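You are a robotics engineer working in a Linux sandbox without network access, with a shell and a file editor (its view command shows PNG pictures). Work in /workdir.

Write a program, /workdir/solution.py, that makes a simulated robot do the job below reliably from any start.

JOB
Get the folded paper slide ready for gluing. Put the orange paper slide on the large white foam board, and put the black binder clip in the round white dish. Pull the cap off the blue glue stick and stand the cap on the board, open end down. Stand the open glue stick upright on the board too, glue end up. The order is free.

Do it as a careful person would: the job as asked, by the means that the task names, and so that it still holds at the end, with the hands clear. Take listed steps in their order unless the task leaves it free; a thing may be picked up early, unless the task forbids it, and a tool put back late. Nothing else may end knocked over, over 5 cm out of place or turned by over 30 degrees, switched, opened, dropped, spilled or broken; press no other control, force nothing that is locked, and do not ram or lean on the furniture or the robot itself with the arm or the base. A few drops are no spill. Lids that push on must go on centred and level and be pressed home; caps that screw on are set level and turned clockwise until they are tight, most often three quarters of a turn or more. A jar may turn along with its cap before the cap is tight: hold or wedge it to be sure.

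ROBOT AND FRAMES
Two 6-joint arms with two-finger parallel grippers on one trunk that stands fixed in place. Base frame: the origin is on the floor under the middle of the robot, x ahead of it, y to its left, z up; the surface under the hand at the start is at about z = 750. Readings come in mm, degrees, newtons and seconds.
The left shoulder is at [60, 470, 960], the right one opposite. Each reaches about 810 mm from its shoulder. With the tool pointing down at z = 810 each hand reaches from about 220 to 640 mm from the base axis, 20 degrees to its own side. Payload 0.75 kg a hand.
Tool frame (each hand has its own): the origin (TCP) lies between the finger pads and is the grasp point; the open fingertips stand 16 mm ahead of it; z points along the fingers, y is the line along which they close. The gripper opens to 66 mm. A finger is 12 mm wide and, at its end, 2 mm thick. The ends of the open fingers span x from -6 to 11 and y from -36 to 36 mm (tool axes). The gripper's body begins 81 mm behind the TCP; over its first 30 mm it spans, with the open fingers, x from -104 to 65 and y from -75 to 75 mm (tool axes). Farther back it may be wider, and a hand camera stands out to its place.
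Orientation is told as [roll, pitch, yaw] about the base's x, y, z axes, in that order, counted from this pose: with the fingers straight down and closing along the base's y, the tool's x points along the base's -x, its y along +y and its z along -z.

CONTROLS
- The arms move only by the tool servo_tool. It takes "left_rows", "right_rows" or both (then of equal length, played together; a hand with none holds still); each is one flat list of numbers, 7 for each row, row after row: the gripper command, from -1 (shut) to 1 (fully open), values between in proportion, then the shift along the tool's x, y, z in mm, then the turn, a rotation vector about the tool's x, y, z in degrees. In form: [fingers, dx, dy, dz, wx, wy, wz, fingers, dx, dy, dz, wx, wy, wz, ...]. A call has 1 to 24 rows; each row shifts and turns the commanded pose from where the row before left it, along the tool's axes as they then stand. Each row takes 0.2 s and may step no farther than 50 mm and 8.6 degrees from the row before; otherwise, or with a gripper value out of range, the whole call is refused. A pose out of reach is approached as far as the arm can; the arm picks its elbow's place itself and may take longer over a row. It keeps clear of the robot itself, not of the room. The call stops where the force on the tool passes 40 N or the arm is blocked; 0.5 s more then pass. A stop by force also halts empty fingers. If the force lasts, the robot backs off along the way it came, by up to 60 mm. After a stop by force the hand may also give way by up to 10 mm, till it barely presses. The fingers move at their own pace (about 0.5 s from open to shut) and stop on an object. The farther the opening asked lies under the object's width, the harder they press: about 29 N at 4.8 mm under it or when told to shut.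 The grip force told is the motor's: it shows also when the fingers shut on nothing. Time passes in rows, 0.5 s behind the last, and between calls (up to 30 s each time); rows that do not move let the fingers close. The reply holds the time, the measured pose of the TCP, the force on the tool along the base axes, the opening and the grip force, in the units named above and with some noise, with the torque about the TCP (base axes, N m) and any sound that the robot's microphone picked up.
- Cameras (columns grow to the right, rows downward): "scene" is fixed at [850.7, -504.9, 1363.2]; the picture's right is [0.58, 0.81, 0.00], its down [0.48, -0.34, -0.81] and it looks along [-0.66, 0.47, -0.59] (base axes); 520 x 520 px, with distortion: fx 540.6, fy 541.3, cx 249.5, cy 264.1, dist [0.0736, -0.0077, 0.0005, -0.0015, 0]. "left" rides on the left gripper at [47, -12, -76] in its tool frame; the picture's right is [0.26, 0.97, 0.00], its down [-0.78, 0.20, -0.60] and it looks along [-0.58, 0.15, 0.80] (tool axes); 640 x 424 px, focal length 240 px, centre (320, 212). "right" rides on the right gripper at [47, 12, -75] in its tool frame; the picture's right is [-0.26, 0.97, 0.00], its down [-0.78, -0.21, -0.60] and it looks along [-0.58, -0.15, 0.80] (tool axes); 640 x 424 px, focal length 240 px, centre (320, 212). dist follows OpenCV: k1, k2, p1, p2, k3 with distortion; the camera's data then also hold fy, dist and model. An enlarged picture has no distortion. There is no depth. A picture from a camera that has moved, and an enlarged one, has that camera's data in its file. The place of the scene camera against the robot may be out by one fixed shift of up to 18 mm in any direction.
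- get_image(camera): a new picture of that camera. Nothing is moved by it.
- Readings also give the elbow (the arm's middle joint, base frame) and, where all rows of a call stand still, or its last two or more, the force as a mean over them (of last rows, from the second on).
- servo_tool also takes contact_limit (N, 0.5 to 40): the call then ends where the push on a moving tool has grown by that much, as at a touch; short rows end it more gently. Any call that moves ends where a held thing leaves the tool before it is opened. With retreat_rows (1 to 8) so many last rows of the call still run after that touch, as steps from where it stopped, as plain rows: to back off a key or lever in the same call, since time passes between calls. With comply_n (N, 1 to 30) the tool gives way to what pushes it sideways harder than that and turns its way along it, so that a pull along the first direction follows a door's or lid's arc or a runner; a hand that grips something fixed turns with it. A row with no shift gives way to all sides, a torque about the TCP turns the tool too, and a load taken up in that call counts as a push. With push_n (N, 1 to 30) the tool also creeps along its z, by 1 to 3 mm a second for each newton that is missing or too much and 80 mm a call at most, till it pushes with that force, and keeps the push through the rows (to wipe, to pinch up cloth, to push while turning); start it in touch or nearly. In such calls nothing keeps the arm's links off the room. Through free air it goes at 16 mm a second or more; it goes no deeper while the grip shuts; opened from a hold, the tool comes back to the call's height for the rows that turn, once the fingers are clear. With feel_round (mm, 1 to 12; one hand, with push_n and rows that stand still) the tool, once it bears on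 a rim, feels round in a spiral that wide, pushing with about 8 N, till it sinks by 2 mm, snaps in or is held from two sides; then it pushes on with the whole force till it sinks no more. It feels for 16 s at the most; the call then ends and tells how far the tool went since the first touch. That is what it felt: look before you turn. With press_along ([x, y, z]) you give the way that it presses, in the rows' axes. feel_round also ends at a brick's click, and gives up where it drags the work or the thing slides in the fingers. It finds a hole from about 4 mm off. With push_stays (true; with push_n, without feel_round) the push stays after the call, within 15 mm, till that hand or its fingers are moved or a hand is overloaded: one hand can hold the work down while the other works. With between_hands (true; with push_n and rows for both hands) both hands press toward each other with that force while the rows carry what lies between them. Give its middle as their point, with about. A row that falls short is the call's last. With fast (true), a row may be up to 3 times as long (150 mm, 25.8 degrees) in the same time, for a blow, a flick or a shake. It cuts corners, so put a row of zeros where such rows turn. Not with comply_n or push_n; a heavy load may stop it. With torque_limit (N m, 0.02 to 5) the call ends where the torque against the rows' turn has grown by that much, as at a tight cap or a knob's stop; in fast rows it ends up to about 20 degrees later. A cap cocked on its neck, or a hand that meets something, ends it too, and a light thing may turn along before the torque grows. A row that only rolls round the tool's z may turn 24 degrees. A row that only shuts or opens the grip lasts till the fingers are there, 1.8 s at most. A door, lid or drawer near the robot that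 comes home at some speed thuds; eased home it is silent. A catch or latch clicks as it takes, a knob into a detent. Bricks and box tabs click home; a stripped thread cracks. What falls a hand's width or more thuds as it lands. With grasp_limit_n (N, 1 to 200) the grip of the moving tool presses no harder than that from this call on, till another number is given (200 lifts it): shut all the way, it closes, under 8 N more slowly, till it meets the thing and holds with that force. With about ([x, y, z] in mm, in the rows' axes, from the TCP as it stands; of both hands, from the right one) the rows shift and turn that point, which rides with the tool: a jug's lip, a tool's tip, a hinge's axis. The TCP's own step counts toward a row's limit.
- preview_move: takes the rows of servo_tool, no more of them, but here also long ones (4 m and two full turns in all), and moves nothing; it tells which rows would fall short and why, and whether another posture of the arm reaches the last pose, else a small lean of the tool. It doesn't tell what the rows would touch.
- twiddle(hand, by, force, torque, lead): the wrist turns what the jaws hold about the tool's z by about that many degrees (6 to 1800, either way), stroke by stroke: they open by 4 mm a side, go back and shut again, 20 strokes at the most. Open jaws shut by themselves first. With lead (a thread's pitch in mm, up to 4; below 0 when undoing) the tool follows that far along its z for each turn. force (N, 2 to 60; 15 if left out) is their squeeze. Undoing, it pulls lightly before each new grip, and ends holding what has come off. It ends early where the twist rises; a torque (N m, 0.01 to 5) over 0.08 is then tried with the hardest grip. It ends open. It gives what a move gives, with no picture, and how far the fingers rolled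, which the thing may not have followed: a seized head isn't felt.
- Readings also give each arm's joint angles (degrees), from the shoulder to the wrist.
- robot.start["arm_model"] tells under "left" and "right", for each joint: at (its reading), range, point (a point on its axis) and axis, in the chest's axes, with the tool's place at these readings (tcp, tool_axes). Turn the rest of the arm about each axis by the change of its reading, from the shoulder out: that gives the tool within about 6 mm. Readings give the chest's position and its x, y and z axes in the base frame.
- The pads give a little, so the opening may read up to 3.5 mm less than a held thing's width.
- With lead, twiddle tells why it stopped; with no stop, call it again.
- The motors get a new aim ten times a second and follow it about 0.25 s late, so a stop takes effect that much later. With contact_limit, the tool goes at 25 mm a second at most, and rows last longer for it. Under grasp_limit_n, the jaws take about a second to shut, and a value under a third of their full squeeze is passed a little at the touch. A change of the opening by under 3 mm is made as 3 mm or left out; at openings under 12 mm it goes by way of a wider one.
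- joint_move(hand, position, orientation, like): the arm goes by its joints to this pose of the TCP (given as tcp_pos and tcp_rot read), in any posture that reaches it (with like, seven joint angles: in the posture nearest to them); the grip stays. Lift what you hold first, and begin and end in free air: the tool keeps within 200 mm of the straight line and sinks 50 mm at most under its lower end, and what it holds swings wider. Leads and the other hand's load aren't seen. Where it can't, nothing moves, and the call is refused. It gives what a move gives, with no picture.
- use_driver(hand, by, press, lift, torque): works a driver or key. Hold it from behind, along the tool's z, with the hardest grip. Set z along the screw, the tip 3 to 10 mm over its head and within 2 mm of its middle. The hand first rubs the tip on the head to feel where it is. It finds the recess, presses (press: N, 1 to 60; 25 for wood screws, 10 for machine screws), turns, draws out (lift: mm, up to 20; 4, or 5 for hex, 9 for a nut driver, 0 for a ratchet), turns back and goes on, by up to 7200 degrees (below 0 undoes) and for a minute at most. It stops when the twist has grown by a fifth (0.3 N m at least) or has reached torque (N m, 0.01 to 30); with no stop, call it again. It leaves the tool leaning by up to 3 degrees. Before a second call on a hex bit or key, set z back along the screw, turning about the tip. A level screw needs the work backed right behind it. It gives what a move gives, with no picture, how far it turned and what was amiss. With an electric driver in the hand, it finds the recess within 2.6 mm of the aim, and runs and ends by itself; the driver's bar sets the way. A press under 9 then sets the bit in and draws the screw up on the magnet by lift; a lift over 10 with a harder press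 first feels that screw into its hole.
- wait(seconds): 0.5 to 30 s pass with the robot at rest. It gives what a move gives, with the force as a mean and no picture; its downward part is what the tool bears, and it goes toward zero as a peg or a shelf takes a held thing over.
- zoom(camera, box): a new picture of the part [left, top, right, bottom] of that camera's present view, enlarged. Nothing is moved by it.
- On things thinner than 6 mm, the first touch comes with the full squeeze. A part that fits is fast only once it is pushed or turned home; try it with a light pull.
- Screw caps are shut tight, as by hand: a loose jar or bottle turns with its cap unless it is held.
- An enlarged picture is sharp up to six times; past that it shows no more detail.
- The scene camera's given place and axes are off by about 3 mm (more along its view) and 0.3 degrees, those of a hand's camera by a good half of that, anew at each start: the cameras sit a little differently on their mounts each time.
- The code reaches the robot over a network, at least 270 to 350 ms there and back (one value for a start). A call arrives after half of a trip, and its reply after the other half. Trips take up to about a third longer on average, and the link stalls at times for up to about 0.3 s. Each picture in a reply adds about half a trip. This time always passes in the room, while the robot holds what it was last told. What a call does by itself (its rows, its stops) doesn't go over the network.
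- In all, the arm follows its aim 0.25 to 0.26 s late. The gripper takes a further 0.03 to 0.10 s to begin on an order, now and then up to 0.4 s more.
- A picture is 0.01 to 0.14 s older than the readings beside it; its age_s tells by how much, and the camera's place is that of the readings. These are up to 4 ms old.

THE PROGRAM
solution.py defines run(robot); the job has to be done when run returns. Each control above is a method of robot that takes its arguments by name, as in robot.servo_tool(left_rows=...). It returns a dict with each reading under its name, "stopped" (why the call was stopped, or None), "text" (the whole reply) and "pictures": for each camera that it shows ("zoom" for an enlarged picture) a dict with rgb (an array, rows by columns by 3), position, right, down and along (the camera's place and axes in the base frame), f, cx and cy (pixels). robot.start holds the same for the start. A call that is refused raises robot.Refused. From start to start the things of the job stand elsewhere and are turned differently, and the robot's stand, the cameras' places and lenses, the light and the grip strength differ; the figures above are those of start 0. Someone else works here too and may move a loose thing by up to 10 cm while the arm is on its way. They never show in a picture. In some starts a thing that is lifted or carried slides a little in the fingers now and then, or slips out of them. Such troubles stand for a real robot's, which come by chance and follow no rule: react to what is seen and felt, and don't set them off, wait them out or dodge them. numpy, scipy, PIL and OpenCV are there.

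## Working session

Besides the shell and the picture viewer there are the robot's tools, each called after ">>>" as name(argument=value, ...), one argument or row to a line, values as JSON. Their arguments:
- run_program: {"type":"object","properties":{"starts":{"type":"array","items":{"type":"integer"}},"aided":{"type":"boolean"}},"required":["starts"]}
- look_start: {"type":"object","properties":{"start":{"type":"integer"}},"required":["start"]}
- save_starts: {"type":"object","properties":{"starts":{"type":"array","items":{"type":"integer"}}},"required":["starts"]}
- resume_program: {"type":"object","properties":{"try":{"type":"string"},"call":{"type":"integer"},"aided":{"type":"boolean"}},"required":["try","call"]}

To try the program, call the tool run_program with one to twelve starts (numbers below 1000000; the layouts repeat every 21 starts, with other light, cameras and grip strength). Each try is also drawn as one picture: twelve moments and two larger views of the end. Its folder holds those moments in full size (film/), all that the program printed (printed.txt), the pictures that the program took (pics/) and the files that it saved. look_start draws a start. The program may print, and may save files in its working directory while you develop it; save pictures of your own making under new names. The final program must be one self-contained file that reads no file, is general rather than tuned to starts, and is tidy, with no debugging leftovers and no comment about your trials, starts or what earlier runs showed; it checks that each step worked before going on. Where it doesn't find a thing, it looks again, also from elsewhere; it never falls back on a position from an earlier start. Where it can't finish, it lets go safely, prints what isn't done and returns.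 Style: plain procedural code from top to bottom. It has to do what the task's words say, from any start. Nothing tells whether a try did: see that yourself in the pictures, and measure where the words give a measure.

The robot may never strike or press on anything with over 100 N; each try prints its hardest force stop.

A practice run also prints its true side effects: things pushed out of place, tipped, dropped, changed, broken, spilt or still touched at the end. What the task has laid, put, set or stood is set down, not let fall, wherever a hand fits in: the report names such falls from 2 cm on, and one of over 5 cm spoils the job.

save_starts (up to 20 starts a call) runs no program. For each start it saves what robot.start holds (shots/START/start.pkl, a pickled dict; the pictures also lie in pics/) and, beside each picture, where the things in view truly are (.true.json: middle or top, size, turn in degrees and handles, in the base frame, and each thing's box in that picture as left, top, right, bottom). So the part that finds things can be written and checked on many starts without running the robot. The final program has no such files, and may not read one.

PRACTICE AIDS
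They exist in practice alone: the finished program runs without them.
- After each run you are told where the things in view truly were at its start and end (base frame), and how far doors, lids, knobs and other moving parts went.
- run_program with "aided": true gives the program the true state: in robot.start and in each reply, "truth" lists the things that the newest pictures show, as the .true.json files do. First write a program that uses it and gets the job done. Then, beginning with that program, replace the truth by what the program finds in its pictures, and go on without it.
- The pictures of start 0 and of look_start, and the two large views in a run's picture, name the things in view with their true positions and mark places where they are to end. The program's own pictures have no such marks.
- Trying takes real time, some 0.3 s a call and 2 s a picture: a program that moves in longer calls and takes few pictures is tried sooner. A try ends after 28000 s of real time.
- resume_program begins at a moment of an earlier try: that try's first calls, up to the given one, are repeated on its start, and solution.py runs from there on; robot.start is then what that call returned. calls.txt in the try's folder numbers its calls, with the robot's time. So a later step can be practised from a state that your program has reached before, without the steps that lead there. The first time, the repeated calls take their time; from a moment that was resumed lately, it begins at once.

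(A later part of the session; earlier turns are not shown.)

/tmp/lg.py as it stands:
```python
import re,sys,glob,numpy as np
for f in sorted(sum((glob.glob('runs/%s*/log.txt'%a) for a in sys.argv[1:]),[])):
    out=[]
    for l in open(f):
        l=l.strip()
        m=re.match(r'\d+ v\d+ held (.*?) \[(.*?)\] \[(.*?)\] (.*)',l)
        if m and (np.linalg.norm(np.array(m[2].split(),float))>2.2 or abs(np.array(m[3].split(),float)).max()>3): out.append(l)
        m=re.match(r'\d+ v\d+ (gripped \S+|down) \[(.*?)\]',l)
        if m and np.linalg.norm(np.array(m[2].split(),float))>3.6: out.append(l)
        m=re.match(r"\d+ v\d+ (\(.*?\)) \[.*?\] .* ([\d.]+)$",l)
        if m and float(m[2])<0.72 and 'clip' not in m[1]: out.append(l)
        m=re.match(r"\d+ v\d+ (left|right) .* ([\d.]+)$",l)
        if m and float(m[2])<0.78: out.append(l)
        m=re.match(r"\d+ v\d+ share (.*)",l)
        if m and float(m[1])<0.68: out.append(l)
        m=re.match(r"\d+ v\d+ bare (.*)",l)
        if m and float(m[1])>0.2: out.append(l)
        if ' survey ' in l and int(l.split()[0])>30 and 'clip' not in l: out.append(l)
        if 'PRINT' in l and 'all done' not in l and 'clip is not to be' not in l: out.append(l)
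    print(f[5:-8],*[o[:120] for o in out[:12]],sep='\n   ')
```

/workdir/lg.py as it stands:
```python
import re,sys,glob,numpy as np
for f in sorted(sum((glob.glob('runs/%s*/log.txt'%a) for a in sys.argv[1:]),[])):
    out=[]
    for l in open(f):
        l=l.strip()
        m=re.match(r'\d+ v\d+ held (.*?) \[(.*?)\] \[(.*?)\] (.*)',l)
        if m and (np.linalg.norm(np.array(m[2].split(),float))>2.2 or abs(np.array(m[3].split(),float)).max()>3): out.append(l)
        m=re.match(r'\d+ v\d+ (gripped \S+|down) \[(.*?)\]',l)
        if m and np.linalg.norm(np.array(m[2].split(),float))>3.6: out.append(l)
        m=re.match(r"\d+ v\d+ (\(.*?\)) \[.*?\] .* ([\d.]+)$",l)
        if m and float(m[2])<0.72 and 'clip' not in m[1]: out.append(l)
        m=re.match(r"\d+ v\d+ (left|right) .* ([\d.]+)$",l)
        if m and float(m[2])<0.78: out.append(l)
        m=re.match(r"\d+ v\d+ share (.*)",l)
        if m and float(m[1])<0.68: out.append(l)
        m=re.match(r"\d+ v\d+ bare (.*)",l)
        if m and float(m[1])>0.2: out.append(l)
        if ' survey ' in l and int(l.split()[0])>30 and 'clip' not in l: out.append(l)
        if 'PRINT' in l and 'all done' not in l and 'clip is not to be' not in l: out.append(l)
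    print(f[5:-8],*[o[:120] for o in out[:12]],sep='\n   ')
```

>>> run_program(
  starts=[563,351,2068,2090,2178,2046,2398,2442],
)

```text
start 563: the program ran to its end; ended at 472 s after 250 calls; force stops 0; side effects: none; picture: runs/022_start563/film.png
truly, at the start (base frame, mm): paper slide middle [556.0, 63.0, 761.0], its own corners [[500.0, 108.0, 758.0], [485.0, 73.0, 758.0], [594.0, 32.0, 750.0], [605.0, 57.0, 750.0]], 75% lying open; foam base board top [370.0, 200.0, 755.0], turned -90.0 degrees; binder clip middle [553.0, -127.0, 758.0], turned 106.0 degrees; ramekin middle [390.0, -112.0, 773.0], turned -110.0 degrees; glue stick middle [430.0, -30.0, 791.0], turned -90.0 degrees; glue stick cap middle [430.0, -30.0, 822.0], turned -90.0 degrees; foam base board middle [370.0, 200.0, 752.0], turned -90.0 degrees; blue glue stick knob middle [430.0, -30.0, 756.0], turned to -0.0 degrees (shut 0.0, open 720.0); black binder clip upper wire middle [551.0, -121.0, 766.0], turned to -0.0 degrees (shut 0.0, open 160.0); paper swim ring middle [485.0, -315.0, 750.0], its own corners [[474.0, -304.0, 750.0], [474.0, -326.0, 750.0], [496.0, -326.0, 750.0], [496.0, -304.0, 750.0]], 100% lying open; black binder clip jaw middle [554.0, -129.0, 758.0], turned to -0.0 degrees (shut 0.0, open 38.0); black binder clip lower wire middle [550.0, -116.0, 751.0], turned to -0.0 degrees (shut 0.0, open 160.0); paper swim ring middle [480.0, -385.0, 750.0], its own corners [[469.0, -374.0, 750.0], [469.0, -396.0, 750.0], [491.0, -396.0, 750.0], [491.0, -374.0, 750.0]], 100% lying open; paper swim ring middle [593.0, -102.0, 750.0], its own corners [[582.0, -91.0, 750.0], [582.0, -113.0, 750.0], [604.0, -113.0, 750.0], [604.0, -91.0, 750.0]],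 100% lying open; paper air bed middle [596.0, -98.0, 750.0], its own corners [[580.0, -93.0, 750.0], [586.0, -112.0, 750.0], [616.0, -101.0, 750.0], [610.0, -83.0, 750.0]], 100% lying open; wooden parasol stand middle [550.0, -345.0, 763.0], turned -90.0 degrees
truly, at the end (base frame, mm): paper slide middle [382.0, 249.0, 766.0], its own corners [[324.0, 290.0, 763.0], [311.0, 254.0, 763.0], [422.0, 220.0, 755.0], [431.0, 246.0, 755.0]], 74% lying open; foam base board top [370.0, 200.0, 755.0], turned -90.0 degrees; binder clip middle [392.0, -115.0, 766.0], turned 105.0 degrees; ramekin middle [390.0, -112.0, 773.0], turned -110.0 degrees; glue stick middle [372.0, 119.0, 796.0], turned -90.0 degrees; paper swim ring middle [480.0, -385.0, 750.0], its own corners [[469.0, -374.0, 750.0], [469.0, -396.0, 750.0], [491.0, -396.0, 750.0], [491.0, -374.0, 750.0]], 100% lying open; paper swim ring middle [485.0, -315.0, 750.0], its own corners [[474.0, -304.0, 750.0], [474.0, -326.0, 750.0], [496.0, -326.0, 750.0], [496.0, -304.0, 750.0]], 100% lying open; foam base board middle [370.0, 200.0, 752.0], turned -90.0 degrees; wooden parasol stand middle [550.0, -345.0, 763.0], turned -90.0 degrees; glue stick cap middle [370.0, 169.0, 766.0], turned -90.0 degrees; craft paper sheet middle [562.0, 485.0, 750.0], its own corners [[461.0, 564.0, 750.0], [453.0, 417.0, 750.0], [663.0, 405.0, 750.0], [671.0, 553.0, 750.0]], 100% lying open; blue glue stick glue middle [372.0, 119.0, 805.0], slid to -0.0 (shut 0.0, open 8.0); black binder clip jaw middle [392.0, -117.0, 766.0], turned to -0.0 degrees (shut 0.0, open 38.0); black binder clip upper wire middle [390.0, -109.0, 774.0], turned to -0.0 degrees (shut 0.0, open 160.0); blue glue stick knob middle [372.0, 119.0, 761.0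], turned to -0.0 degrees (shut 0.0, open 720.0); craft paper sheet middle [565.0, 655.0, 750.0], its own corners [[458.0, 725.0, 751.0], [463.0, 577.0, 750.0], [673.0, 585.0, 750.0], [667.0, 732.0, 750.0]], 100% lying open
truly, parts that move: blue glue stick knob turns from 0 (shut) to 720 (open) degrees: -0 at the start, -0 to -0 on the way, -0 at the end; black binder clip upper wire turns from 0 (shut) to 160 (open) degrees: -0 at the start, -0 to -0 on the way, -0 at the end; black binder clip jaw turns from 0 (shut) to 38 (open) degrees: -0 at the start, -0 to -0 on the way, -0 at the end; black binder clip lower wire turns from 0 (shut) to 160 (open) degrees: -0 at the start, -0 to 0.1 on the way, -0 at the end; hot glue rod slides from 0 (shut) to 45 (open) mm: 0 at the start, 0 to 0 on the way, 0 at the end; glue gun switch slides from 0 (shut) to 8 (open) mm: 0 at the start, 0 to 0 on the way, 0 at the end; blue glue stick glue slides from 0 (shut) to 8 (open) mm: -0 at the start, -0 to -0 on the way, -0 at the end
all done

start 351: the program ran to its end; ended at 515 s after 256 calls; force stops 0; side effects: none; picture: runs/022_start351/film.png
truly, at the start (base frame, mm): paper slide middle [506.0, 63.0, 761.0], its own corners [[450.0, 108.0, 758.0], [435.0, 73.0, 758.0], [544.0, 32.0, 750.0], [555.0, 57.0, 750.0]], 75% lying open; foam base board top [320.0, 200.0, 755.0], turned -90.0 degrees; binder clip middle [493.0, -17.0, 758.0], turned 22.0 degrees; ramekin middle [373.0, -176.0, 773.0], turned 69.0 degrees; glue stick middle [380.0, -30.0, 791.0], turned -90.0 degrees; glue stick cap middle [380.0, -30.0, 822.0], turned -90.0 degrees; foam base board middle [320.0, 200.0, 752.0], turned -90.0 degrees; blue glue stick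 knob middle [380.0, -30.0, 756.0], turned to -0.0 degrees (shut 0.0, open 720.0); black binder clip upper wire middle [499.0, -15.0, 766.0], turned to -0.0 degrees (shut 0.0, open 160.0); black binder clip jaw middle [491.0, -18.0, 758.0], turned to -0.0 degrees (shut 0.0, open 38.0); paper pool middle [618.0, 285.0, 767.0], turned -80.0 degrees; paper swim ring middle [543.0, -102.0, 750.0], its own corners [[532.0, -91.0, 750.0], [532.0, -113.0, 750.0], [554.0, -113.0, 750.0], [554.0, -91.0, 750.0]], 100% lying open; paper air bed middle [546.0, -98.0, 750.0], its own corners [[530.0, -93.0, 750.0], [536.0, -112.0, 750.0], [566.0, -101.0, 750.0], [560.0, -83.0, 750.0]], 100% lying open; paper swim ring middle [435.0, -315.0, 750.0], its own corners [[424.0, -304.0, 750.0], [424.0, -326.0, 750.0], [446.0, -326.0, 750.0], [446.0, -304.0, 750.0]], 100% lying open; craft paper sheet middle [512.0, 485.0, 750.0], its own corners [[411.0, 564.0, 750.0], [403.0, 417.0, 750.0], [613.0, 406.0, 750.0], [621.0, 553.0, 750.0]], 100% lying open; paper parasol middle [612.0, -126.0, 774.0], turned -75.0 degrees
truly, at the end (base frame, mm): paper slide middle [328.0, 251.0, 766.0], its own corners [[270.0, 293.0, 763.0], [257.0, 257.0, 763.0], [368.0, 222.0, 755.0], [377.0, 248.0, 755.0]], 74% lying open; foam base board top [321.0, 200.0, 755.0], turned -90.0 degrees; ramekin middle [373.0, -176.0, 773.0], turned 69.0 degrees; glue stick middle [324.0, 121.0, 796.0], turned -92.0 degrees; paper swim ring middle [430.0, -385.0, 750.0], its own corners [[419.0, -374.0, 750.0], [419.0, -396.0, 750.0], [441.0, -396.0, 750.0], [441.0, -374.0, 750.0]], 100% lying open; paper swim ring middle [435.0, -315.0, 750.0], its own corners [[424.0, -304.0, 750.0], [424.0, -326.0, 750.0], [446.0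, -326.0, 750.0], [446.0, -304.0, 750.0]], 100% lying open; wooden parasol stand middle [500.0, -345.0, 763.0], turned -90.0 degrees; black binder clip upper wire middle [374.0, -177.0, 774.0], turned to -0.0 degrees (shut 0.0, open 160.0); craft paper sheet middle [512.0, 485.0, 750.0], its own corners [[411.0, 564.0, 750.0], [403.0, 417.0, 750.0], [613.0, 406.0, 750.0], [621.0, 553.0, 750.0]], 100% lying open; foam base board middle [321.0, 200.0, 752.0], turned -90.0 degrees; black binder clip jaw middle [366.0, -180.0, 766.0], turned to -0.0 degrees (shut 0.0, open 38.0); glue stick cap middle [320.0, 168.0, 766.0], turned -90.0 degrees; blue glue stick glue middle [324.0, 121.0, 805.0], slid to 0.0 (shut 0.0, open 8.0); hot glue rod middle [647.0, -502.0, 868.0], slid to 0.0 (shut 0.0, open 45.0); glue gun switch middle [653.0, -541.0, 889.0], slid to 0.0 (shut 0.0, open 8.0); blue glue stick knob middle [324.0, 121.0, 761.0], turned to 0.7 degrees (shut 0.0, open 720.0)
truly, parts that move: blue glue stick knob turns from 0 (shut) to 720 (open) degrees: -0 at the start, -0 to 0.7 on the way, 0.7 at the end; black binder clip upper wire turns from 0 (shut) to 160 (open) degrees: -0 at the start, -0 to -0 on the way, -0 at the end; black binder clip jaw turns from 0 (shut) to 38 (open) degrees: -0 at the start, -0 to -0 on the way, -0 at the end; black binder clip lower wire turns from 0 (shut) to 160 (open) degrees: -0 at the start, -0 to 0.1 on the way, -0 at the end; hot glue rod slides from 0 (shut) to 45 (open) mm: 0 at the start, 0 to 0 on the way, 0 at the end; glue gun switch slides from 0 (shut) to 8 (open) mm: 0 at the start, 0 to 0 on the way, 0 at the end; glue gun trigger slides from 0 (shut) to 10 (open) mm: -0 at the start, -0 to -0 on the way, -0 at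 the end; blue glue stick glue slides from 0 (shut) to 8 (open) mm: 0 at the start, 0 to 0 on the way, 0 at the end
all done

start 2068: the program ran to its end; ended at 468 s after 244 calls; force stops 0; side effects: none; picture: runs/022_start2068/film.png
truly, at the start (base frame, mm): paper slide middle [506.0, 63.0, 761.0], its own corners [[450.0, 108.0, 758.0], [435.0, 73.0, 758.0], [544.0, 32.0, 750.0], [555.0, 57.0, 750.0]], 75% lying open; foam base board top [320.0, 200.0, 755.0], turned -90.0 degrees; binder clip middle [497.0, -30.0, 758.0], turned -104.0 degrees; ramekin middle [331.0, -339.0, 773.0], turned 16.0 degrees; glue stick middle [380.0, -30.0, 791.0], turned -90.0 degrees; glue stick cap middle [380.0, -30.0, 822.0], turned -90.0 degrees; foam base board middle [320.0, 200.0, 752.0], turned -90.0 degrees; blue glue stick knob middle [380.0, -30.0, 756.0], turned to -0.0 degrees (shut 0.0, open 720.0); black binder clip upper wire middle [495.0, -36.0, 766.0], turned to -0.0 degrees (shut 0.0, open 160.0); black binder clip jaw middle [497.0, -28.0, 758.0], turned to -0.0 degrees (shut 0.0, open 38.0); black binder clip lower wire middle [494.0, -42.0, 751.0], turned to -0.0 degrees (shut 0.0, open 160.0); paper swim ring middle [435.0, -315.0, 750.0], its own corners [[424.0, -304.0, 750.0], [424.0, -326.0, 750.0], [446.0, -326.0, 750.0], [446.0, -304.0, 750.0]], 100% lying open; paper swim ring middle [543.0, -102.0, 750.0], its own corners [[532.0, -91.0, 750.0], [532.0, -113.0, 750.0], [554.0, -113.0, 750.0], [554.0, -91.0, 750.0]], 100% lying open; paper air bed middle [546.0, -98.0, 750.0], its own corners [[530.0, -93.0, 750.0], [536.0, -112.0, 750.0], [566.0, -101.0, 750.0], [560.0, -83.0, 750.0]], 100% lying open; wooden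 parasol stand middle [500.0, -345.0, 763.0], turned -90.0 degrees; paper swim ring middle [430.0, -385.0, 750.0], its own corners [[419.0, -374.0, 750.0], [419.0, -396.0, 750.0], [441.0, -396.0, 750.0], [441.0, -374.0, 750.0]], 100% lying open
truly, at the end (base frame, mm): paper slide middle [329.0, 250.0, 766.0], its own corners [[272.0, 292.0, 763.0], [258.0, 256.0, 763.0], [369.0, 220.0, 755.0], [379.0, 246.0, 755.0]], 74% lying open; foam base board top [321.0, 200.0, 755.0], turned -90.0 degrees; binder clip middle [329.0, -341.0, 766.0], turned -104.0 degrees; ramekin middle [331.0, -339.0, 773.0], turned 16.0 degrees; glue stick middle [323.0, 118.0, 796.0], turned -94.0 degrees; black binder clip upper wire middle [327.0, -347.0, 774.0], turned to -0.0 degrees (shut 0.0, open 160.0); black binder clip jaw middle [329.0, -339.0, 766.0], turned to -0.0 degrees (shut 0.0, open 38.0); black binder clip lower wire middle [326.0, -353.0, 759.0], turned to -0.0 degrees (shut 0.0, open 160.0); paper swim ring middle [430.0, -385.0, 750.0], its own corners [[419.0, -374.0, 750.0], [419.0, -396.0, 750.0], [441.0, -396.0, 750.0], [441.0, -374.0, 750.0]], 100% lying open; paper swim ring middle [435.0, -315.0, 750.0], its own corners [[424.0, -304.0, 750.0], [424.0, -326.0, 750.0], [446.0, -326.0, 750.0], [446.0, -304.0, 750.0]], 100% lying open; craft paper sheet middle [512.0, 485.0, 750.0], its own corners [[411.0, 564.0, 750.0], [403.0, 417.0, 750.0], [613.0, 406.0, 750.0], [621.0, 553.0, 750.0]], 100% lying open; wooden parasol stand middle [500.0, -345.0, 763.0], turned -90.0 degrees; foam base board middle [321.0, 200.0, 752.0], turned -90.0 degrees; glue stick cap middle [318.0, 170.0, 766.0], turned -91.0 degrees; blue glue stick glue middle [323.0, 118.0, 805.0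], slid to 0.0 (shut 0.0, open 8.0); hot glue rod middle [647.0, -502.0, 868.0], slid to 0.0 (shut 0.0, open 45.0)
truly, parts that move: blue glue stick knob turns from 0 (shut) to 720 (open) degrees: -0 at the start, -0 to 1.3 on the way, 1.3 at the end; black binder clip upper wire turns from 0 (shut) to 160 (open) degrees: -0 at the start, -0 to -0 on the way, -0 at the end; black binder clip jaw turns from 0 (shut) to 38 (open) degrees: -0 at the start, -0 to -0 on the way, -0 at the end; black binder clip lower wire turns from 0 (shut) to 160 (open) degrees: -0 at the start, -0 to 0.1 on the way, -0 at the end; hot glue rod slides from 0 (shut) to 45 (open) mm: 0 at the start, 0 to 0 on the way, 0 at the end; glue gun switch slides from 0 (shut) to 8 (open) mm: 0 at the start, 0 to 0 on the way, 0 at the end; glue gun trigger slides from 0 (shut) to 10 (open) mm: -0 at the start, -0 to -0 on the way, -0 at the end; blue glue stick glue slides from 0 (shut) to 8 (open) mm: 0 at the start, 0 to 0 on the way, 0 at the end
all done

start 2090: the program ran to its end; ended at 486 s after 256 calls; force stops 0; side effects: none; picture: runs/022_start2090/film.png
truly, at the start (base frame, mm): paper slide middle [506.0, 63.0, 761.0], its own corners [[450.0, 108.0, 758.0], [435.0, 73.0, 758.0], [544.0, 32.0, 750.0], [555.0, 57.0, 750.0]], 75% lying open; foam base board top [320.0, 200.0, 755.0], turned -90.0 degrees; binder clip middle [474.0, -1.0, 758.0], turned -136.0 degrees; ramekin middle [424.0, -115.0, 773.0], turned 48.0 degrees; glue stick middle [380.0, -30.0, 791.0], turned -90.0 degrees; glue stick cap middle [380.0, -30.0, 822.0], turned -90.0 degrees; blue glue stick knob middle [380.0, -30.0, 756.0], turned to -0.0 degrees (shut 0.0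, open 720.0); black binder clip upper wire middle [469.0, -6.0, 766.0], turned to -0.0 degrees (shut 0.0, open 160.0); black binder clip lower wire middle [465.0, -9.0, 751.0], turned to -0.0 degrees (shut 0.0, open 160.0); black binder clip jaw middle [475.0, 0.0, 758.0], turned to -0.0 degrees (shut 0.0, open 38.0); foam base board middle [320.0, 200.0, 752.0], turned -90.0 degrees; paper swim ring middle [543.0, -102.0, 750.0], its own corners [[532.0, -91.0, 750.0], [532.0, -113.0, 750.0], [554.0, -113.0, 750.0], [554.0, -91.0, 750.0]], 100% lying open; paper air bed middle [546.0, -98.0, 750.0], its own corners [[530.0, -93.0, 750.0], [536.0, -112.0, 750.0], [566.0, -101.0, 750.0], [560.0, -83.0, 750.0]], 100% lying open; paper swim ring middle [435.0, -315.0, 750.0], its own corners [[424.0, -304.0, 750.0], [424.0, -326.0, 750.0], [446.0, -326.0, 750.0], [446.0, -304.0, 750.0]], 100% lying open; paper parasol middle [612.0, -126.0, 774.0], turned -75.0 degrees; paper pool middle [618.0, 285.0, 767.0], turned -80.0 degrees
truly, at the end (base frame, mm): paper slide middle [329.0, 252.0, 766.0], its own corners [[270.0, 293.0, 763.0], [257.0, 257.0, 763.0], [368.0, 223.0, 755.0], [378.0, 249.0, 755.0]], 74% lying open; foam base board top [320.0, 200.0, 755.0], turned -90.0 degrees; ramekin middle [424.0, -115.0, 773.0], turned 48.0 degrees; glue stick middle [321.0, 121.0, 796.0], turned -89.0 degrees; paper swim ring middle [430.0, -385.0, 750.0], its own corners [[419.0, -374.0, 750.0], [419.0, -396.0, 750.0], [441.0, -396.0, 750.0], [441.0, -374.0, 750.0]], 100% lying open; paper swim ring middle [435.0, -315.0, 750.0], its own corners [[424.0, -304.0, 750.0], [424.0, -326.0, 750.0], [446.0, -326.0, 750.0], [446.0, -304.0, 750.0]], 100% lying open; craft paper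 sheet middle [512.0, 485.0, 750.0], its own corners [[411.0, 564.0, 750.0], [403.0, 417.0, 750.0], [613.0, 406.0, 750.0], [621.0, 553.0, 750.0]], 100% lying open; wooden parasol stand middle [500.0, -345.0, 763.0], turned -90.0 degrees; foam base board middle [320.0, 200.0, 752.0], turned -90.0 degrees; glue stick cap middle [321.0, 173.0, 766.0], turned -91.0 degrees; blue glue stick glue middle [321.0, 121.0, 805.0], slid to -0.0 (shut 0.0, open 8.0); hot glue rod middle [647.0, -502.0, 868.0], slid to 0.0 (shut 0.0, open 45.0); blue glue stick knob middle [321.0, 121.0, 761.0], turned to 0.0 degrees (shut 0.0, open 720.0); glue gun switch middle [653.0, -541.0, 889.0], slid to 0.0 (shut 0.0, open 8.0); black binder clip upper wire middle [418.0, -121.0, 774.0], turned to -0.0 degrees (shut 0.0, open 160.0); black binder clip jaw middle [424.0, -115.0, 766.0], turned to -0.0 degrees (shut 0.0, open 38.0)
truly, parts that move: blue glue stick knob turns from 0 (shut) to 720 (open) degrees: -0 at the start, -0 to -0 on the way, 0 at the end; black binder clip upper wire turns from 0 (shut) to 160 (open) degrees: -0 at the start, -0 to -0 on the way, -0 at the end; black binder clip lower wire turns from 0 (shut) to 160 (open) degrees: -0 at the start, -0 to 0.1 on the way, -0 at the end; black binder clip jaw turns from 0 (shut) to 38 (open) degrees: -0 at the start, -0 to -0 on the way, -0 at the end; glue gun switch slides from 0 (shut) to 8 (open) mm: 0 at the start, 0 to 0 on the way, 0 at the end; hot glue rod slides from 0 (shut) to 45 (open) mm: 0 at the start, 0 to 0 on the way, 0 at the end; glue gun trigger slides from 0 (shut) to 10 (open) mm: -0 at the start, -0 to -0 on the way, -0 at the end; blue glue stick glue slides from 0 (shut) to 8 (open) mm: -0 at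 the start, -0 to -0 on the way, -0 at the end
all done

start 2178: the program ran to its end; ended at 475 s after 254 calls; force stops 0; side effects: none; picture: runs/022_start2178/film.png
truly, at the start (base frame, mm): paper slide middle [506.0, 63.0, 761.0], its own corners [[450.0, 108.0, 758.0], [435.0, 73.0, 758.0], [544.0, 32.0, 750.0], [555.0, 57.0, 750.0]], 75% lying open; foam base board top [320.0, 200.0, 755.0], turned -90.0 degrees; binder clip middle [493.0, -17.0, 758.0], turned 22.0 degrees; ramekin middle [373.0, -176.0, 773.0], turned 69.0 degrees; glue stick middle [380.0, -30.0, 791.0], turned -90.0 degrees; glue stick cap middle [380.0, -30.0, 822.0], turned -90.0 degrees; foam base board middle [320.0, 200.0, 752.0], turned -90.0 degrees; blue glue stick knob middle [380.0, -30.0, 756.0], turned to -0.0 degrees (shut 0.0, open 720.0); black binder clip upper wire middle [499.0, -15.0, 766.0], turned to -0.0 degrees (shut 0.0, open 160.0); black binder clip jaw middle [491.0, -18.0, 758.0], turned to -0.0 degrees (shut 0.0, open 38.0); black binder clip lower wire middle [504.0, -13.0, 751.0], turned to -0.0 degrees (shut 0.0, open 160.0); paper swim ring middle [543.0, -102.0, 750.0], its own corners [[532.0, -91.0, 750.0], [532.0, -113.0, 750.0], [554.0, -113.0, 750.0], [554.0, -91.0, 750.0]], 100% lying open; paper air bed middle [546.0, -98.0, 750.0], its own corners [[530.0, -93.0, 750.0], [536.0, -112.0, 750.0], [566.0, -101.0, 750.0], [560.0, -83.0, 750.0]], 100% lying open; paper swim ring middle [435.0, -315.0, 750.0], its own corners [[424.0, -304.0, 750.0], [424.0, -326.0, 750.0], [446.0, -326.0, 750.0], [446.0, -304.0, 750.0]], 100% lying open; paper pool middle [619.0, 285.0, 767.0], turned -80.0 degrees; paper parasol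 middle [612.0, -126.0, 774.0], turned -75.0 degrees
truly, at the end (base frame, mm): paper slide middle [331.0, 248.0, 766.0], its own corners [[273.0, 289.0, 763.0], [260.0, 253.0, 763.0], [371.0, 219.0, 755.0], [380.0, 245.0, 755.0]], 73% lying open; foam base board top [321.0, 199.0, 755.0], turned -90.0 degrees; binder clip middle [371.0, -178.0, 766.0], turned 23.0 degrees; ramekin middle [373.0, -176.0, 773.0], turned 69.0 degrees; glue stick middle [328.0, 121.0, 796.0], turned -91.0 degrees; paper swim ring middle [430.0, -385.0, 750.0], its own corners [[419.0, -374.0, 750.0], [419.0, -396.0, 750.0], [441.0, -396.0, 750.0], [441.0, -374.0, 750.0]], 100% lying open; paper swim ring middle [435.0, -315.0, 750.0], its own corners [[424.0, -304.0, 750.0], [424.0, -326.0, 750.0], [446.0, -326.0, 750.0], [446.0, -304.0, 750.0]], 100% lying open; wooden parasol stand middle [500.0, -345.0, 763.0], turned -90.0 degrees; black binder clip upper wire middle [377.0, -175.0, 774.0], turned to -0.0 degrees (shut 0.0, open 160.0); black binder clip jaw middle [369.0, -178.0, 766.0], turned to -0.0 degrees (shut 0.0, open 38.0); craft paper sheet middle [512.0, 485.0, 750.0], its own corners [[411.0, 564.0, 750.0], [403.0, 417.0, 750.0], [613.0, 405.0, 750.0], [621.0, 553.0, 750.0]], 100% lying open; foam base board middle [321.0, 199.0, 752.0], turned -90.0 degrees; glue stick cap middle [321.0, 171.0, 766.0], turned -90.0 degrees; blue glue stick glue middle [328.0, 121.0, 805.0], slid to 0.0 (shut 0.0, open 8.0); hot glue rod middle [647.0, -502.0, 868.0], slid to 0.0 (shut 0.0, open 45.0); glue gun switch middle [653.0, -541.0, 889.0], slid to 0.0 (shut 0.0, open 8.0)
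truly, parts that move: blue glue stick knob turns from 0 (shut) to 720 (open) degrees: -0 at the start, -0 to 0.2 on the way, 0.2 at the end; black binder clip upper wire turns from 0 (shut) to 160 (open) degrees: -0 at the start, -0 to -0 on the way, -0 at the end; black binder clip jaw turns from 0 (shut) to 38 (open) degrees: -0 at the start, -0 to -0 on the way, -0 at the end; black binder clip lower wire turns from 0 (shut) to 160 (open) degrees: -0 at the start, -0 to 0.1 on the way, -0 at the end; hot glue rod slides from 0 (shut) to 45 (open) mm: 0 at the start, 0 to 0 on the way, 0 at the end; glue gun switch slides from 0 (shut) to 8 (open) mm: 0 at the start, 0 to 0 on the way, 0 at the end; glue gun trigger slides from 0 (shut) to 10 (open) mm: -0 at the start, -0 to -0 on the way, -0 at the end; blue glue stick glue slides from 0 (shut) to 8 (open) mm: 0 at the start, 0 to 0 on the way, 0 at the end
all done

start 2046: the program ran to its end; ended at 563 s after 299 calls; force stops 0; side effects: none; picture: runs/022_start2046/film.png
truly, at the start (base frame, mm): paper slide middle [506.0, 113.0, 761.0], its own corners [[450.0, 158.0, 758.0], [435.0, 123.0, 758.0], [544.0, 82.0, 750.0], [555.0, 107.0, 750.0]], 75% lying open; foam base board top [320.0, 250.0, 755.0], turned -90.0 degrees; binder clip middle [515.0, 36.0, 758.0], turned -33.0 degrees; ramekin middle [285.0, -251.0, 773.0], turned -163.0 degrees; glue stick middle [380.0, 20.0, 791.0], turned -90.0 degrees; glue stick cap middle [380.0, 20.0, 822.0], turned -90.0 degrees; blue glue stick knob middle [380.0, 20.0, 756.0], turned to -0.0 degrees (shut 0.0, open 720.0); black binder clip upper wire middle [520.0, 32.0, 766.0], turned to -0.0 degrees (shut 0.0, open 160.0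); black binder clip jaw middle [513.0, 37.0, 758.0], turned to -0.0 degrees (shut 0.0, open 38.0); paper swim ring middle [543.0, -52.0, 750.0], its own corners [[532.0, -41.0, 750.0], [532.0, -63.0, 750.0], [554.0, -63.0, 750.0], [554.0, -41.0, 750.0]], 100% lying open; paper air bed middle [546.0, -48.0, 750.0], its own corners [[530.0, -43.0, 750.0], [536.0, -62.0, 750.0], [566.0, -51.0, 750.0], [560.0, -33.0, 750.0]], 100% lying open; paper swim ring middle [435.0, -265.0, 750.0], its own corners [[424.0, -254.0, 750.0], [424.0, -276.0, 750.0], [446.0, -276.0, 750.0], [446.0, -254.0, 750.0]], 100% lying open; paper parasol middle [612.0, -76.0, 774.0], turned -75.0 degrees; foam base board middle [320.0, 250.0, 752.0], turned -90.0 degrees; wooden parasol stand middle [500.0, -295.0, 763.0], turned -90.0 degrees; paper swim ring middle [430.0, -335.0, 750.0], its own corners [[419.0, -324.0, 750.0], [419.0, -346.0, 750.0], [441.0, -346.0, 750.0], [441.0, -324.0, 750.0]], 100% lying open
truly, at the end (base frame, mm): paper slide middle [330.0, 303.0, 766.0], its own corners [[272.0, 345.0, 763.0], [259.0, 309.0, 763.0], [369.0, 273.0, 755.0], [379.0, 299.0, 755.0]], 73% lying open; foam base board top [321.0, 250.0, 755.0], turned -90.0 degrees; binder clip middle [281.0, -253.0, 766.0], turned -30.0 degrees; ramekin middle [283.0, -252.0, 773.0], turned -164.0 degrees; glue stick middle [321.0, 171.0, 796.0], turned -90.0 degrees; black binder clip upper wire middle [287.0, -256.0, 774.0], turned to -0.0 degrees (shut 0.0, open 160.0); black binder clip jaw middle [279.0, -252.0, 766.0], turned to -0.0 degrees (shut 0.0, open 38.0); black binder clip lower wire middle [292.0, -259.0, 759.0], turned to -0.0 degrees (shut 0.0, open 160.0); paper swim ring middle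 [430.0, -335.0, 750.0], its own corners [[419.0, -324.0, 750.0], [419.0, -346.0, 750.0], [441.0, -346.0, 750.0], [441.0, -324.0, 750.0]], 100% lying open; foam base board middle [321.0, 250.0, 752.0], turned -90.0 degrees; glue stick cap middle [319.0, 220.0, 766.0], turned -90.0 degrees; paper swim ring middle [435.0, -265.0, 750.0], its own corners [[424.0, -254.0, 750.0], [424.0, -276.0, 750.0], [446.0, -276.0, 750.0], [446.0, -254.0, 750.0]], 100% lying open; wooden parasol stand middle [500.0, -295.0, 763.0], turned -90.0 degrees; craft paper sheet middle [512.0, 535.0, 750.0], its own corners [[411.0, 614.0, 750.0], [403.0, 467.0, 750.0], [613.0, 456.0, 750.0], [621.0, 603.0, 750.0]], 100% lying open; blue glue stick knob middle [321.0, 171.0, 761.0], turned to 0.2 degrees (shut 0.0, open 720.0); hot glue rod middle [647.0, -452.0, 868.0], slid to 0.0 (shut 0.0, open 45.0)
truly, parts that move: blue glue stick knob turns from 0 (shut) to 720 (open) degrees: -0 at the start, -0 to 0.3 on the way, 0.2 at the end; black binder clip upper wire turns from 0 (shut) to 160 (open) degrees: -0 at the start, -0 to -0 on the way, -0 at the end; black binder clip jaw turns from 0 (shut) to 38 (open) degrees: -0 at the start, -0 to -0 on the way, -0 at the end; black binder clip lower wire turns from 0 (shut) to 160 (open) degrees: -0 at the start, -0 to 0.1 on the way, -0 at the end; hot glue rod slides from 0 (shut) to 45 (open) mm: 0 at the start, 0 to 0 on the way, 0 at the end; glue gun switch slides from 0 (shut) to 8 (open) mm: 0 at the start, 0 to 0 on the way, 0 at the end; glue gun trigger slides from 0 (shut) to 10 (open) mm: -0 at the start, -0 to -0 on the way, -0 at the end; blue glue stick glue slides from 0 (shut) to 8 (open) mm: 0 at the start, 0 to 0 on the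 way, 0 at the end
all done

start 2398: the program ran to its end; ended at 495 s after 254 calls; force stops 0; side effects: none; picture: runs/022_start2398/film.png
truly, at the start (base frame, mm): paper slide middle [506.0, 63.0, 761.0], its own corners [[450.0, 108.0, 758.0], [435.0, 73.0, 758.0], [544.0, 32.0, 750.0], [555.0, 57.0, 750.0]], 75% lying open; foam base board top [320.0, 200.0, 755.0], turned -90.0 degrees; binder clip middle [498.0, -108.0, 758.0], turned 118.0 degrees; ramekin middle [250.0, -193.0, 773.0], turned 51.0 degrees; glue stick middle [380.0, -30.0, 791.0], turned -90.0 degrees; glue stick cap middle [380.0, -30.0, 822.0], turned -90.0 degrees; foam base board middle [320.0, 200.0, 752.0], turned -90.0 degrees; blue glue stick knob middle [380.0, -30.0, 756.0], turned to -0.0 degrees (shut 0.0, open 720.0); black binder clip upper wire middle [495.0, -102.0, 766.0], turned to -0.0 degrees (shut 0.0, open 160.0); black binder clip jaw middle [499.0, -110.0, 758.0], turned to -0.0 degrees (shut 0.0, open 38.0); black binder clip lower wire middle [492.0, -97.0, 751.0], turned to -0.0 degrees (shut 0.0, open 160.0); paper swim ring middle [435.0, -315.0, 750.0], its own corners [[424.0, -304.0, 750.0], [424.0, -326.0, 750.0], [446.0, -326.0, 750.0], [446.0, -304.0, 750.0]], 100% lying open; paper swim ring middle [543.0, -102.0, 750.0], its own corners [[532.0, -91.0, 750.0], [532.0, -113.0, 750.0], [554.0, -113.0, 750.0], [554.0, -91.0, 750.0]], 100% lying open; paper air bed middle [546.0, -98.0, 750.0], its own corners [[530.0, -93.0, 750.0], [536.0, -112.0, 750.0], [566.0, -101.0, 750.0], [560.0, -83.0, 750.0]], 100% lying open; paper pool middle [619.0, 285.0, 767.0], turned -80.0 degrees; wooden parasol stand middle [500.0, -345.0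, 763.0], turned -90.0 degrees
truly, at the end (base frame, mm): paper slide middle [332.0, 250.0, 766.0], its own corners [[274.0, 292.0, 763.0], [260.0, 256.0, 763.0], [371.0, 220.0, 755.0], [381.0, 246.0, 755.0]], 73% lying open; foam base board top [321.0, 200.0, 755.0], turned -90.0 degrees; binder clip middle [255.0, -195.0, 766.0], turned 118.0 degrees; ramekin middle [250.0, -192.0, 773.0], turned 52.0 degrees; glue stick middle [324.0, 119.0, 796.0], turned -91.0 degrees; paper swim ring middle [430.0, -385.0, 750.0], its own corners [[419.0, -374.0, 750.0], [419.0, -396.0, 750.0], [441.0, -396.0, 750.0], [441.0, -374.0, 750.0]], 100% lying open; paper swim ring middle [435.0, -315.0, 750.0], its own corners [[424.0, -304.0, 750.0], [424.0, -326.0, 750.0], [446.0, -326.0, 750.0], [446.0, -304.0, 750.0]], 100% lying open; black binder clip jaw middle [256.0, -197.0, 766.0], turned to -0.0 degrees (shut 0.0, open 38.0); black binder clip upper wire middle [252.0, -190.0, 774.0], turned to -0.0 degrees (shut 0.0, open 160.0); craft paper sheet middle [512.0, 485.0, 750.0], its own corners [[411.0, 564.0, 750.0], [403.0, 417.0, 750.0], [613.0, 405.0, 750.0], [621.0, 553.0, 750.0]], 100% lying open; wooden parasol stand middle [500.0, -345.0, 763.0], turned -90.0 degrees; foam base board middle [321.0, 200.0, 752.0], turned -90.0 degrees; black binder clip lower wire middle [250.0, -185.0, 759.0], turned to -0.0 degrees (shut 0.0, open 160.0); glue stick cap middle [318.0, 174.0, 766.0], turned -90.0 degrees; blue glue stick glue middle [324.0, 119.0, 805.0], slid to 0.0 (shut 0.0, open 8.0); hot glue rod middle [647.0, -502.0, 868.0], slid to 0.0 (shut 0.0, open 45.0)
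truly, parts that move: blue glue stick knob turns from 0 (shut) to 720 (open) degrees: -0 at the start, -0 to -0 on the way, 0 at the end; black binder clip upper wire turns from 0 (shut) to 160 (open) degrees: -0 at the start, -0 to -0 on the way, -0 at the end; black binder clip jaw turns from 0 (shut) to 38 (open) degrees: -0 at the start, -0 to -0 on the way, -0 at the end; black binder clip lower wire turns from 0 (shut) to 160 (open) degrees: -0 at the start, -0 to 0.1 on the way, -0 at the end; hot glue rod slides from 0 (shut) to 45 (open) mm: 0 at the start, 0 to 0 on the way, 0 at the end; glue gun switch slides from 0 (shut) to 8 (open) mm: 0 at the start, 0 to 0 on the way, 0 at the end; glue gun trigger slides from 0 (shut) to 10 (open) mm: -0 at the start, -0 to -0 on the way, -0 at the end; blue glue stick glue slides from 0 (shut) to 8 (open) mm: 0 at the start, 0 to 0 on the way, 0 at the end
all done

start 2442: the program ran to its end; ended at 561 s after 290 calls; force stops 0; side effects: none; picture: runs/022_start2442/film.png
truly, at the start (base frame, mm): paper slide middle [506.0, 113.0, 761.0], its own corners [[450.0, 158.0, 758.0], [435.0, 123.0, 758.0], [544.0, 82.0, 750.0], [555.0, 107.0, 750.0]], 75% lying open; foam base board top [320.0, 250.0, 755.0], turned -90.0 degrees; binder clip middle [519.0, 46.0, 758.0], turned -44.0 degrees; ramekin middle [405.0, -73.0, 773.0], turned -102.0 degrees; glue stick middle [380.0, 20.0, 791.0], turned -90.0 degrees; glue stick cap middle [380.0, 20.0, 822.0], turned -90.0 degrees; foam base board middle [320.0, 250.0, 752.0], turned -90.0 degrees; blue glue stick knob middle [380.0, 20.0, 756.0], turned to -0.0 degrees (shut 0.0, open 720.0); paper pool middle [618.0, 335.0, 767.0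], turned -80.0 degrees; black binder clip upper wire middle [524.0, 41.0, 766.0], turned to -0.0 degrees (shut 0.0, open 160.0); paper swim ring middle [543.0, -52.0, 750.0], its own corners [[532.0, -41.0, 750.0], [532.0, -63.0, 750.0], [554.0, -63.0, 750.0], [554.0, -41.0, 750.0]], 100% lying open; black binder clip jaw middle [518.0, 47.0, 758.0], turned to -0.0 degrees (shut 0.0, open 38.0); paper air bed middle [546.0, -48.0, 750.0], its own corners [[530.0, -43.0, 750.0], [536.0, -62.0, 750.0], [566.0, -51.0, 750.0], [560.0, -33.0, 750.0]], 100% lying open; paper swim ring middle [435.0, -265.0, 750.0], its own corners [[424.0, -254.0, 750.0], [424.0, -276.0, 750.0], [446.0, -276.0, 750.0], [446.0, -254.0, 750.0]], 100% lying open; craft paper sheet middle [512.0, 535.0, 750.0], its own corners [[411.0, 614.0, 750.0], [403.0, 467.0, 750.0], [613.0, 456.0, 750.0], [621.0, 603.0, 750.0]], 100% lying open; wooden parasol stand middle [500.0, -295.0, 763.0], turned -90.0 degrees
truly, at the end (base frame, mm): paper slide middle [326.0, 298.0, 766.0], its own corners [[270.0, 343.0, 763.0], [255.0, 307.0, 763.0], [365.0, 267.0, 755.0], [376.0, 293.0, 755.0]], 73% lying open; foam base board top [320.0, 250.0, 755.0], turned -90.0 degrees; ramekin middle [383.0, -118.0, 773.0], turned -100.0 degrees; glue stick middle [325.0, 175.0, 796.0], turned -89.0 degrees; foam base board middle [320.0, 250.0, 752.0], turned -90.0 degrees; paper swim ring middle [430.0, -335.0, 750.0], its own corners [[419.0, -324.0, 750.0], [419.0, -346.0, 750.0], [441.0, -346.0, 750.0], [441.0, -324.0, 750.0]], 100% lying open; glue stick cap middle [321.0, 223.0, 766.0], turned -90.0 degrees; blue glue stick glue middle [325.0, 175.0, 805.0], slid to 0.0 (shut 0.0, open 8.0); paper swim ring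 middle [435.0, -265.0, 750.0], its own corners [[424.0, -254.0, 750.0], [424.0, -276.0, 750.0], [446.0, -276.0, 750.0], [446.0, -254.0, 750.0]], 100% lying open; craft paper sheet middle [512.0, 535.0, 750.0], its own corners [[411.0, 614.0, 750.0], [403.0, 467.0, 750.0], [613.0, 456.0, 750.0], [621.0, 603.0, 750.0]], 100% lying open; blue glue stick knob middle [325.0, 175.0, 761.0], turned to 0.2 degrees (shut 0.0, open 720.0); wooden parasol stand middle [500.0, -295.0, 763.0], turned -90.0 degrees; hot glue rod middle [647.0, -452.0, 868.0], slid to 0.0 (shut 0.0, open 45.0); glue gun switch middle [653.0, -491.0, 889.0], slid to 0.0 (shut 0.0, open 8.0); black binder clip upper wire middle [376.0, -127.0, 774.0], turned to -0.0 degrees (shut 0.0, open 160.0); black binder clip jaw middle [382.0, -121.0, 766.0], turned to -0.0 degrees (shut 0.0, open 38.0)
truly, parts that move: blue glue stick knob turns from 0 (shut) to 720 (open) degrees: -0 at the start, -0 to 0.2 on the way, 0.2 at the end; black binder clip upper wire turns from 0 (shut) to 160 (open) degrees: -0 at the start, -0 to -0 on the way, -0 at the end; black binder clip jaw turns from 0 (shut) to 38 (open) degrees: -0 at the start, -0 to -0 on the way, -0 at the end; black binder clip lower wire turns from 0 (shut) to 160 (open) degrees: -0 at the start, -0 to 0.2 on the way, -0 at the end; glue gun switch slides from 0 (shut) to 8 (open) mm: 0 at the start, 0 to 0 on the way, 0 at the end; hot glue rod slides from 0 (shut) to 45 (open) mm: 0 at the start, 0 to 0 on the way, 0 at the end; glue gun trigger slides from 0 (shut) to 10 (open) mm: -0 at the start, -0 to -0 on the way, -0 at the end; blue glue stick glue slides from 0 (shut) to 8 (open) mm: 0 at the start, 0 to 0 on the way, 0 at the end
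the dish has been moved
all done
```

```bash
cd /workdir && ls && wc -l src/*.py && python3 lg.py 022 | head -100
```

```text
an1.py
an2.py
an3.py
an4.py
an5.py
build.sh
cal0.pkl
devlib.py
dv.py
ed.py
lg.py
mkfault.py
mont.py
pics
reach.py
reg0.pkl
runs
shots
show.py
solution.py
src
src_v1
src_v2
src_v3
start0
t1.py
tab.py
v1.py
v2.py
v3.py
v4.py
v5.py
v6.py
vis.py
  550 src/10_base.py
  143 src/20_vision.py
  265 src/25_things.py
  443 src/30_handling.py
  175 src/40_job.py
   47 src/dev_collect.py
   94 src/dev_fault.py
   59 src/dev_pull.py
   29 src/dev_wrap.py
 1805 total
022_start2046
   74 v9 held shut stick [2.2 0.  0.9] [0.   0.69 0.  ] 0.92
   185 v21 held cap [-1.8  0.   0.1] [ 0.  -5.4  0. ] 0.76
   201 v22 held cap [2.  0.  1.9] [ 0.   1.1 -0. ] 0.93
   319 v40 bare 0.21
022_start2068
022_start2090
   183 v24 held cap [-4.4  0.  -2.5] [-0.  -7.5  0. ] 0.79
   198 v25 held cap [3.9 0.  4.7] [0.   0.75 0.  ] 0.85
   200 v26 held cap [-1.9  0.  -2.8] [-0.  1.  0.] 0.32
   203 v27 held cap [-2.5  0.  -3.8] [-0.  2.  0.] 0.78
   206 v28 held cap [-1.4  0.  -2. ] [-0.   1.1  0. ] 0.60
022_start2178
   174 v21 held cap [-1.5  0.  -0.2] [ 0.  -3.7 -0. ] 0.76
   196 v25 held cap [0.9 0.  2.5] [-0.  -3.1  0. ] 0.88
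   304 v40 bare 0.22
022_start2398
   176 v21 held cap [-2.6  0.  -0.7] [-0.  -5.9  0. ] 0.82
   201 v25 held cap [0.7 0.  2.3] [ 0.  -3.6  0. ] 0.92
022_start2442
   162 v20 gripped 19.60 [-2.7 -3.5 -0.8]
   177 v21 held cap [-2.   0.  -2.5] [-0.   1.9 -0. ] 0.75
   203 v25 held cap [2.1 0.  2.3] [-0.  -1.4 -0. ] 0.93
   445 v63 PRINT the dish has been moved
022_start351
   197 v22 held cap [-2.9  0.  -1.6] [ 0.  -4.3  0. ] 0.81
   212 v23 held cap [1.8 0.  2. ] [-0.    0.15 -0.  ] 0.88
   225 v26 held cap [0.7 0.  1.9] [-0.  -3.1  0. ] 0.86
022_start563
   192 v25 held cap [-1.5  0.  -2.1] [ 0.   1.9 -0. ] 0.59
   294 v40 bare 0.22
   411 v61 ('open stick',) [366.  116.7 816.5] open stick [366.4 117.2 755. ] y0 up1.0 0.68
```

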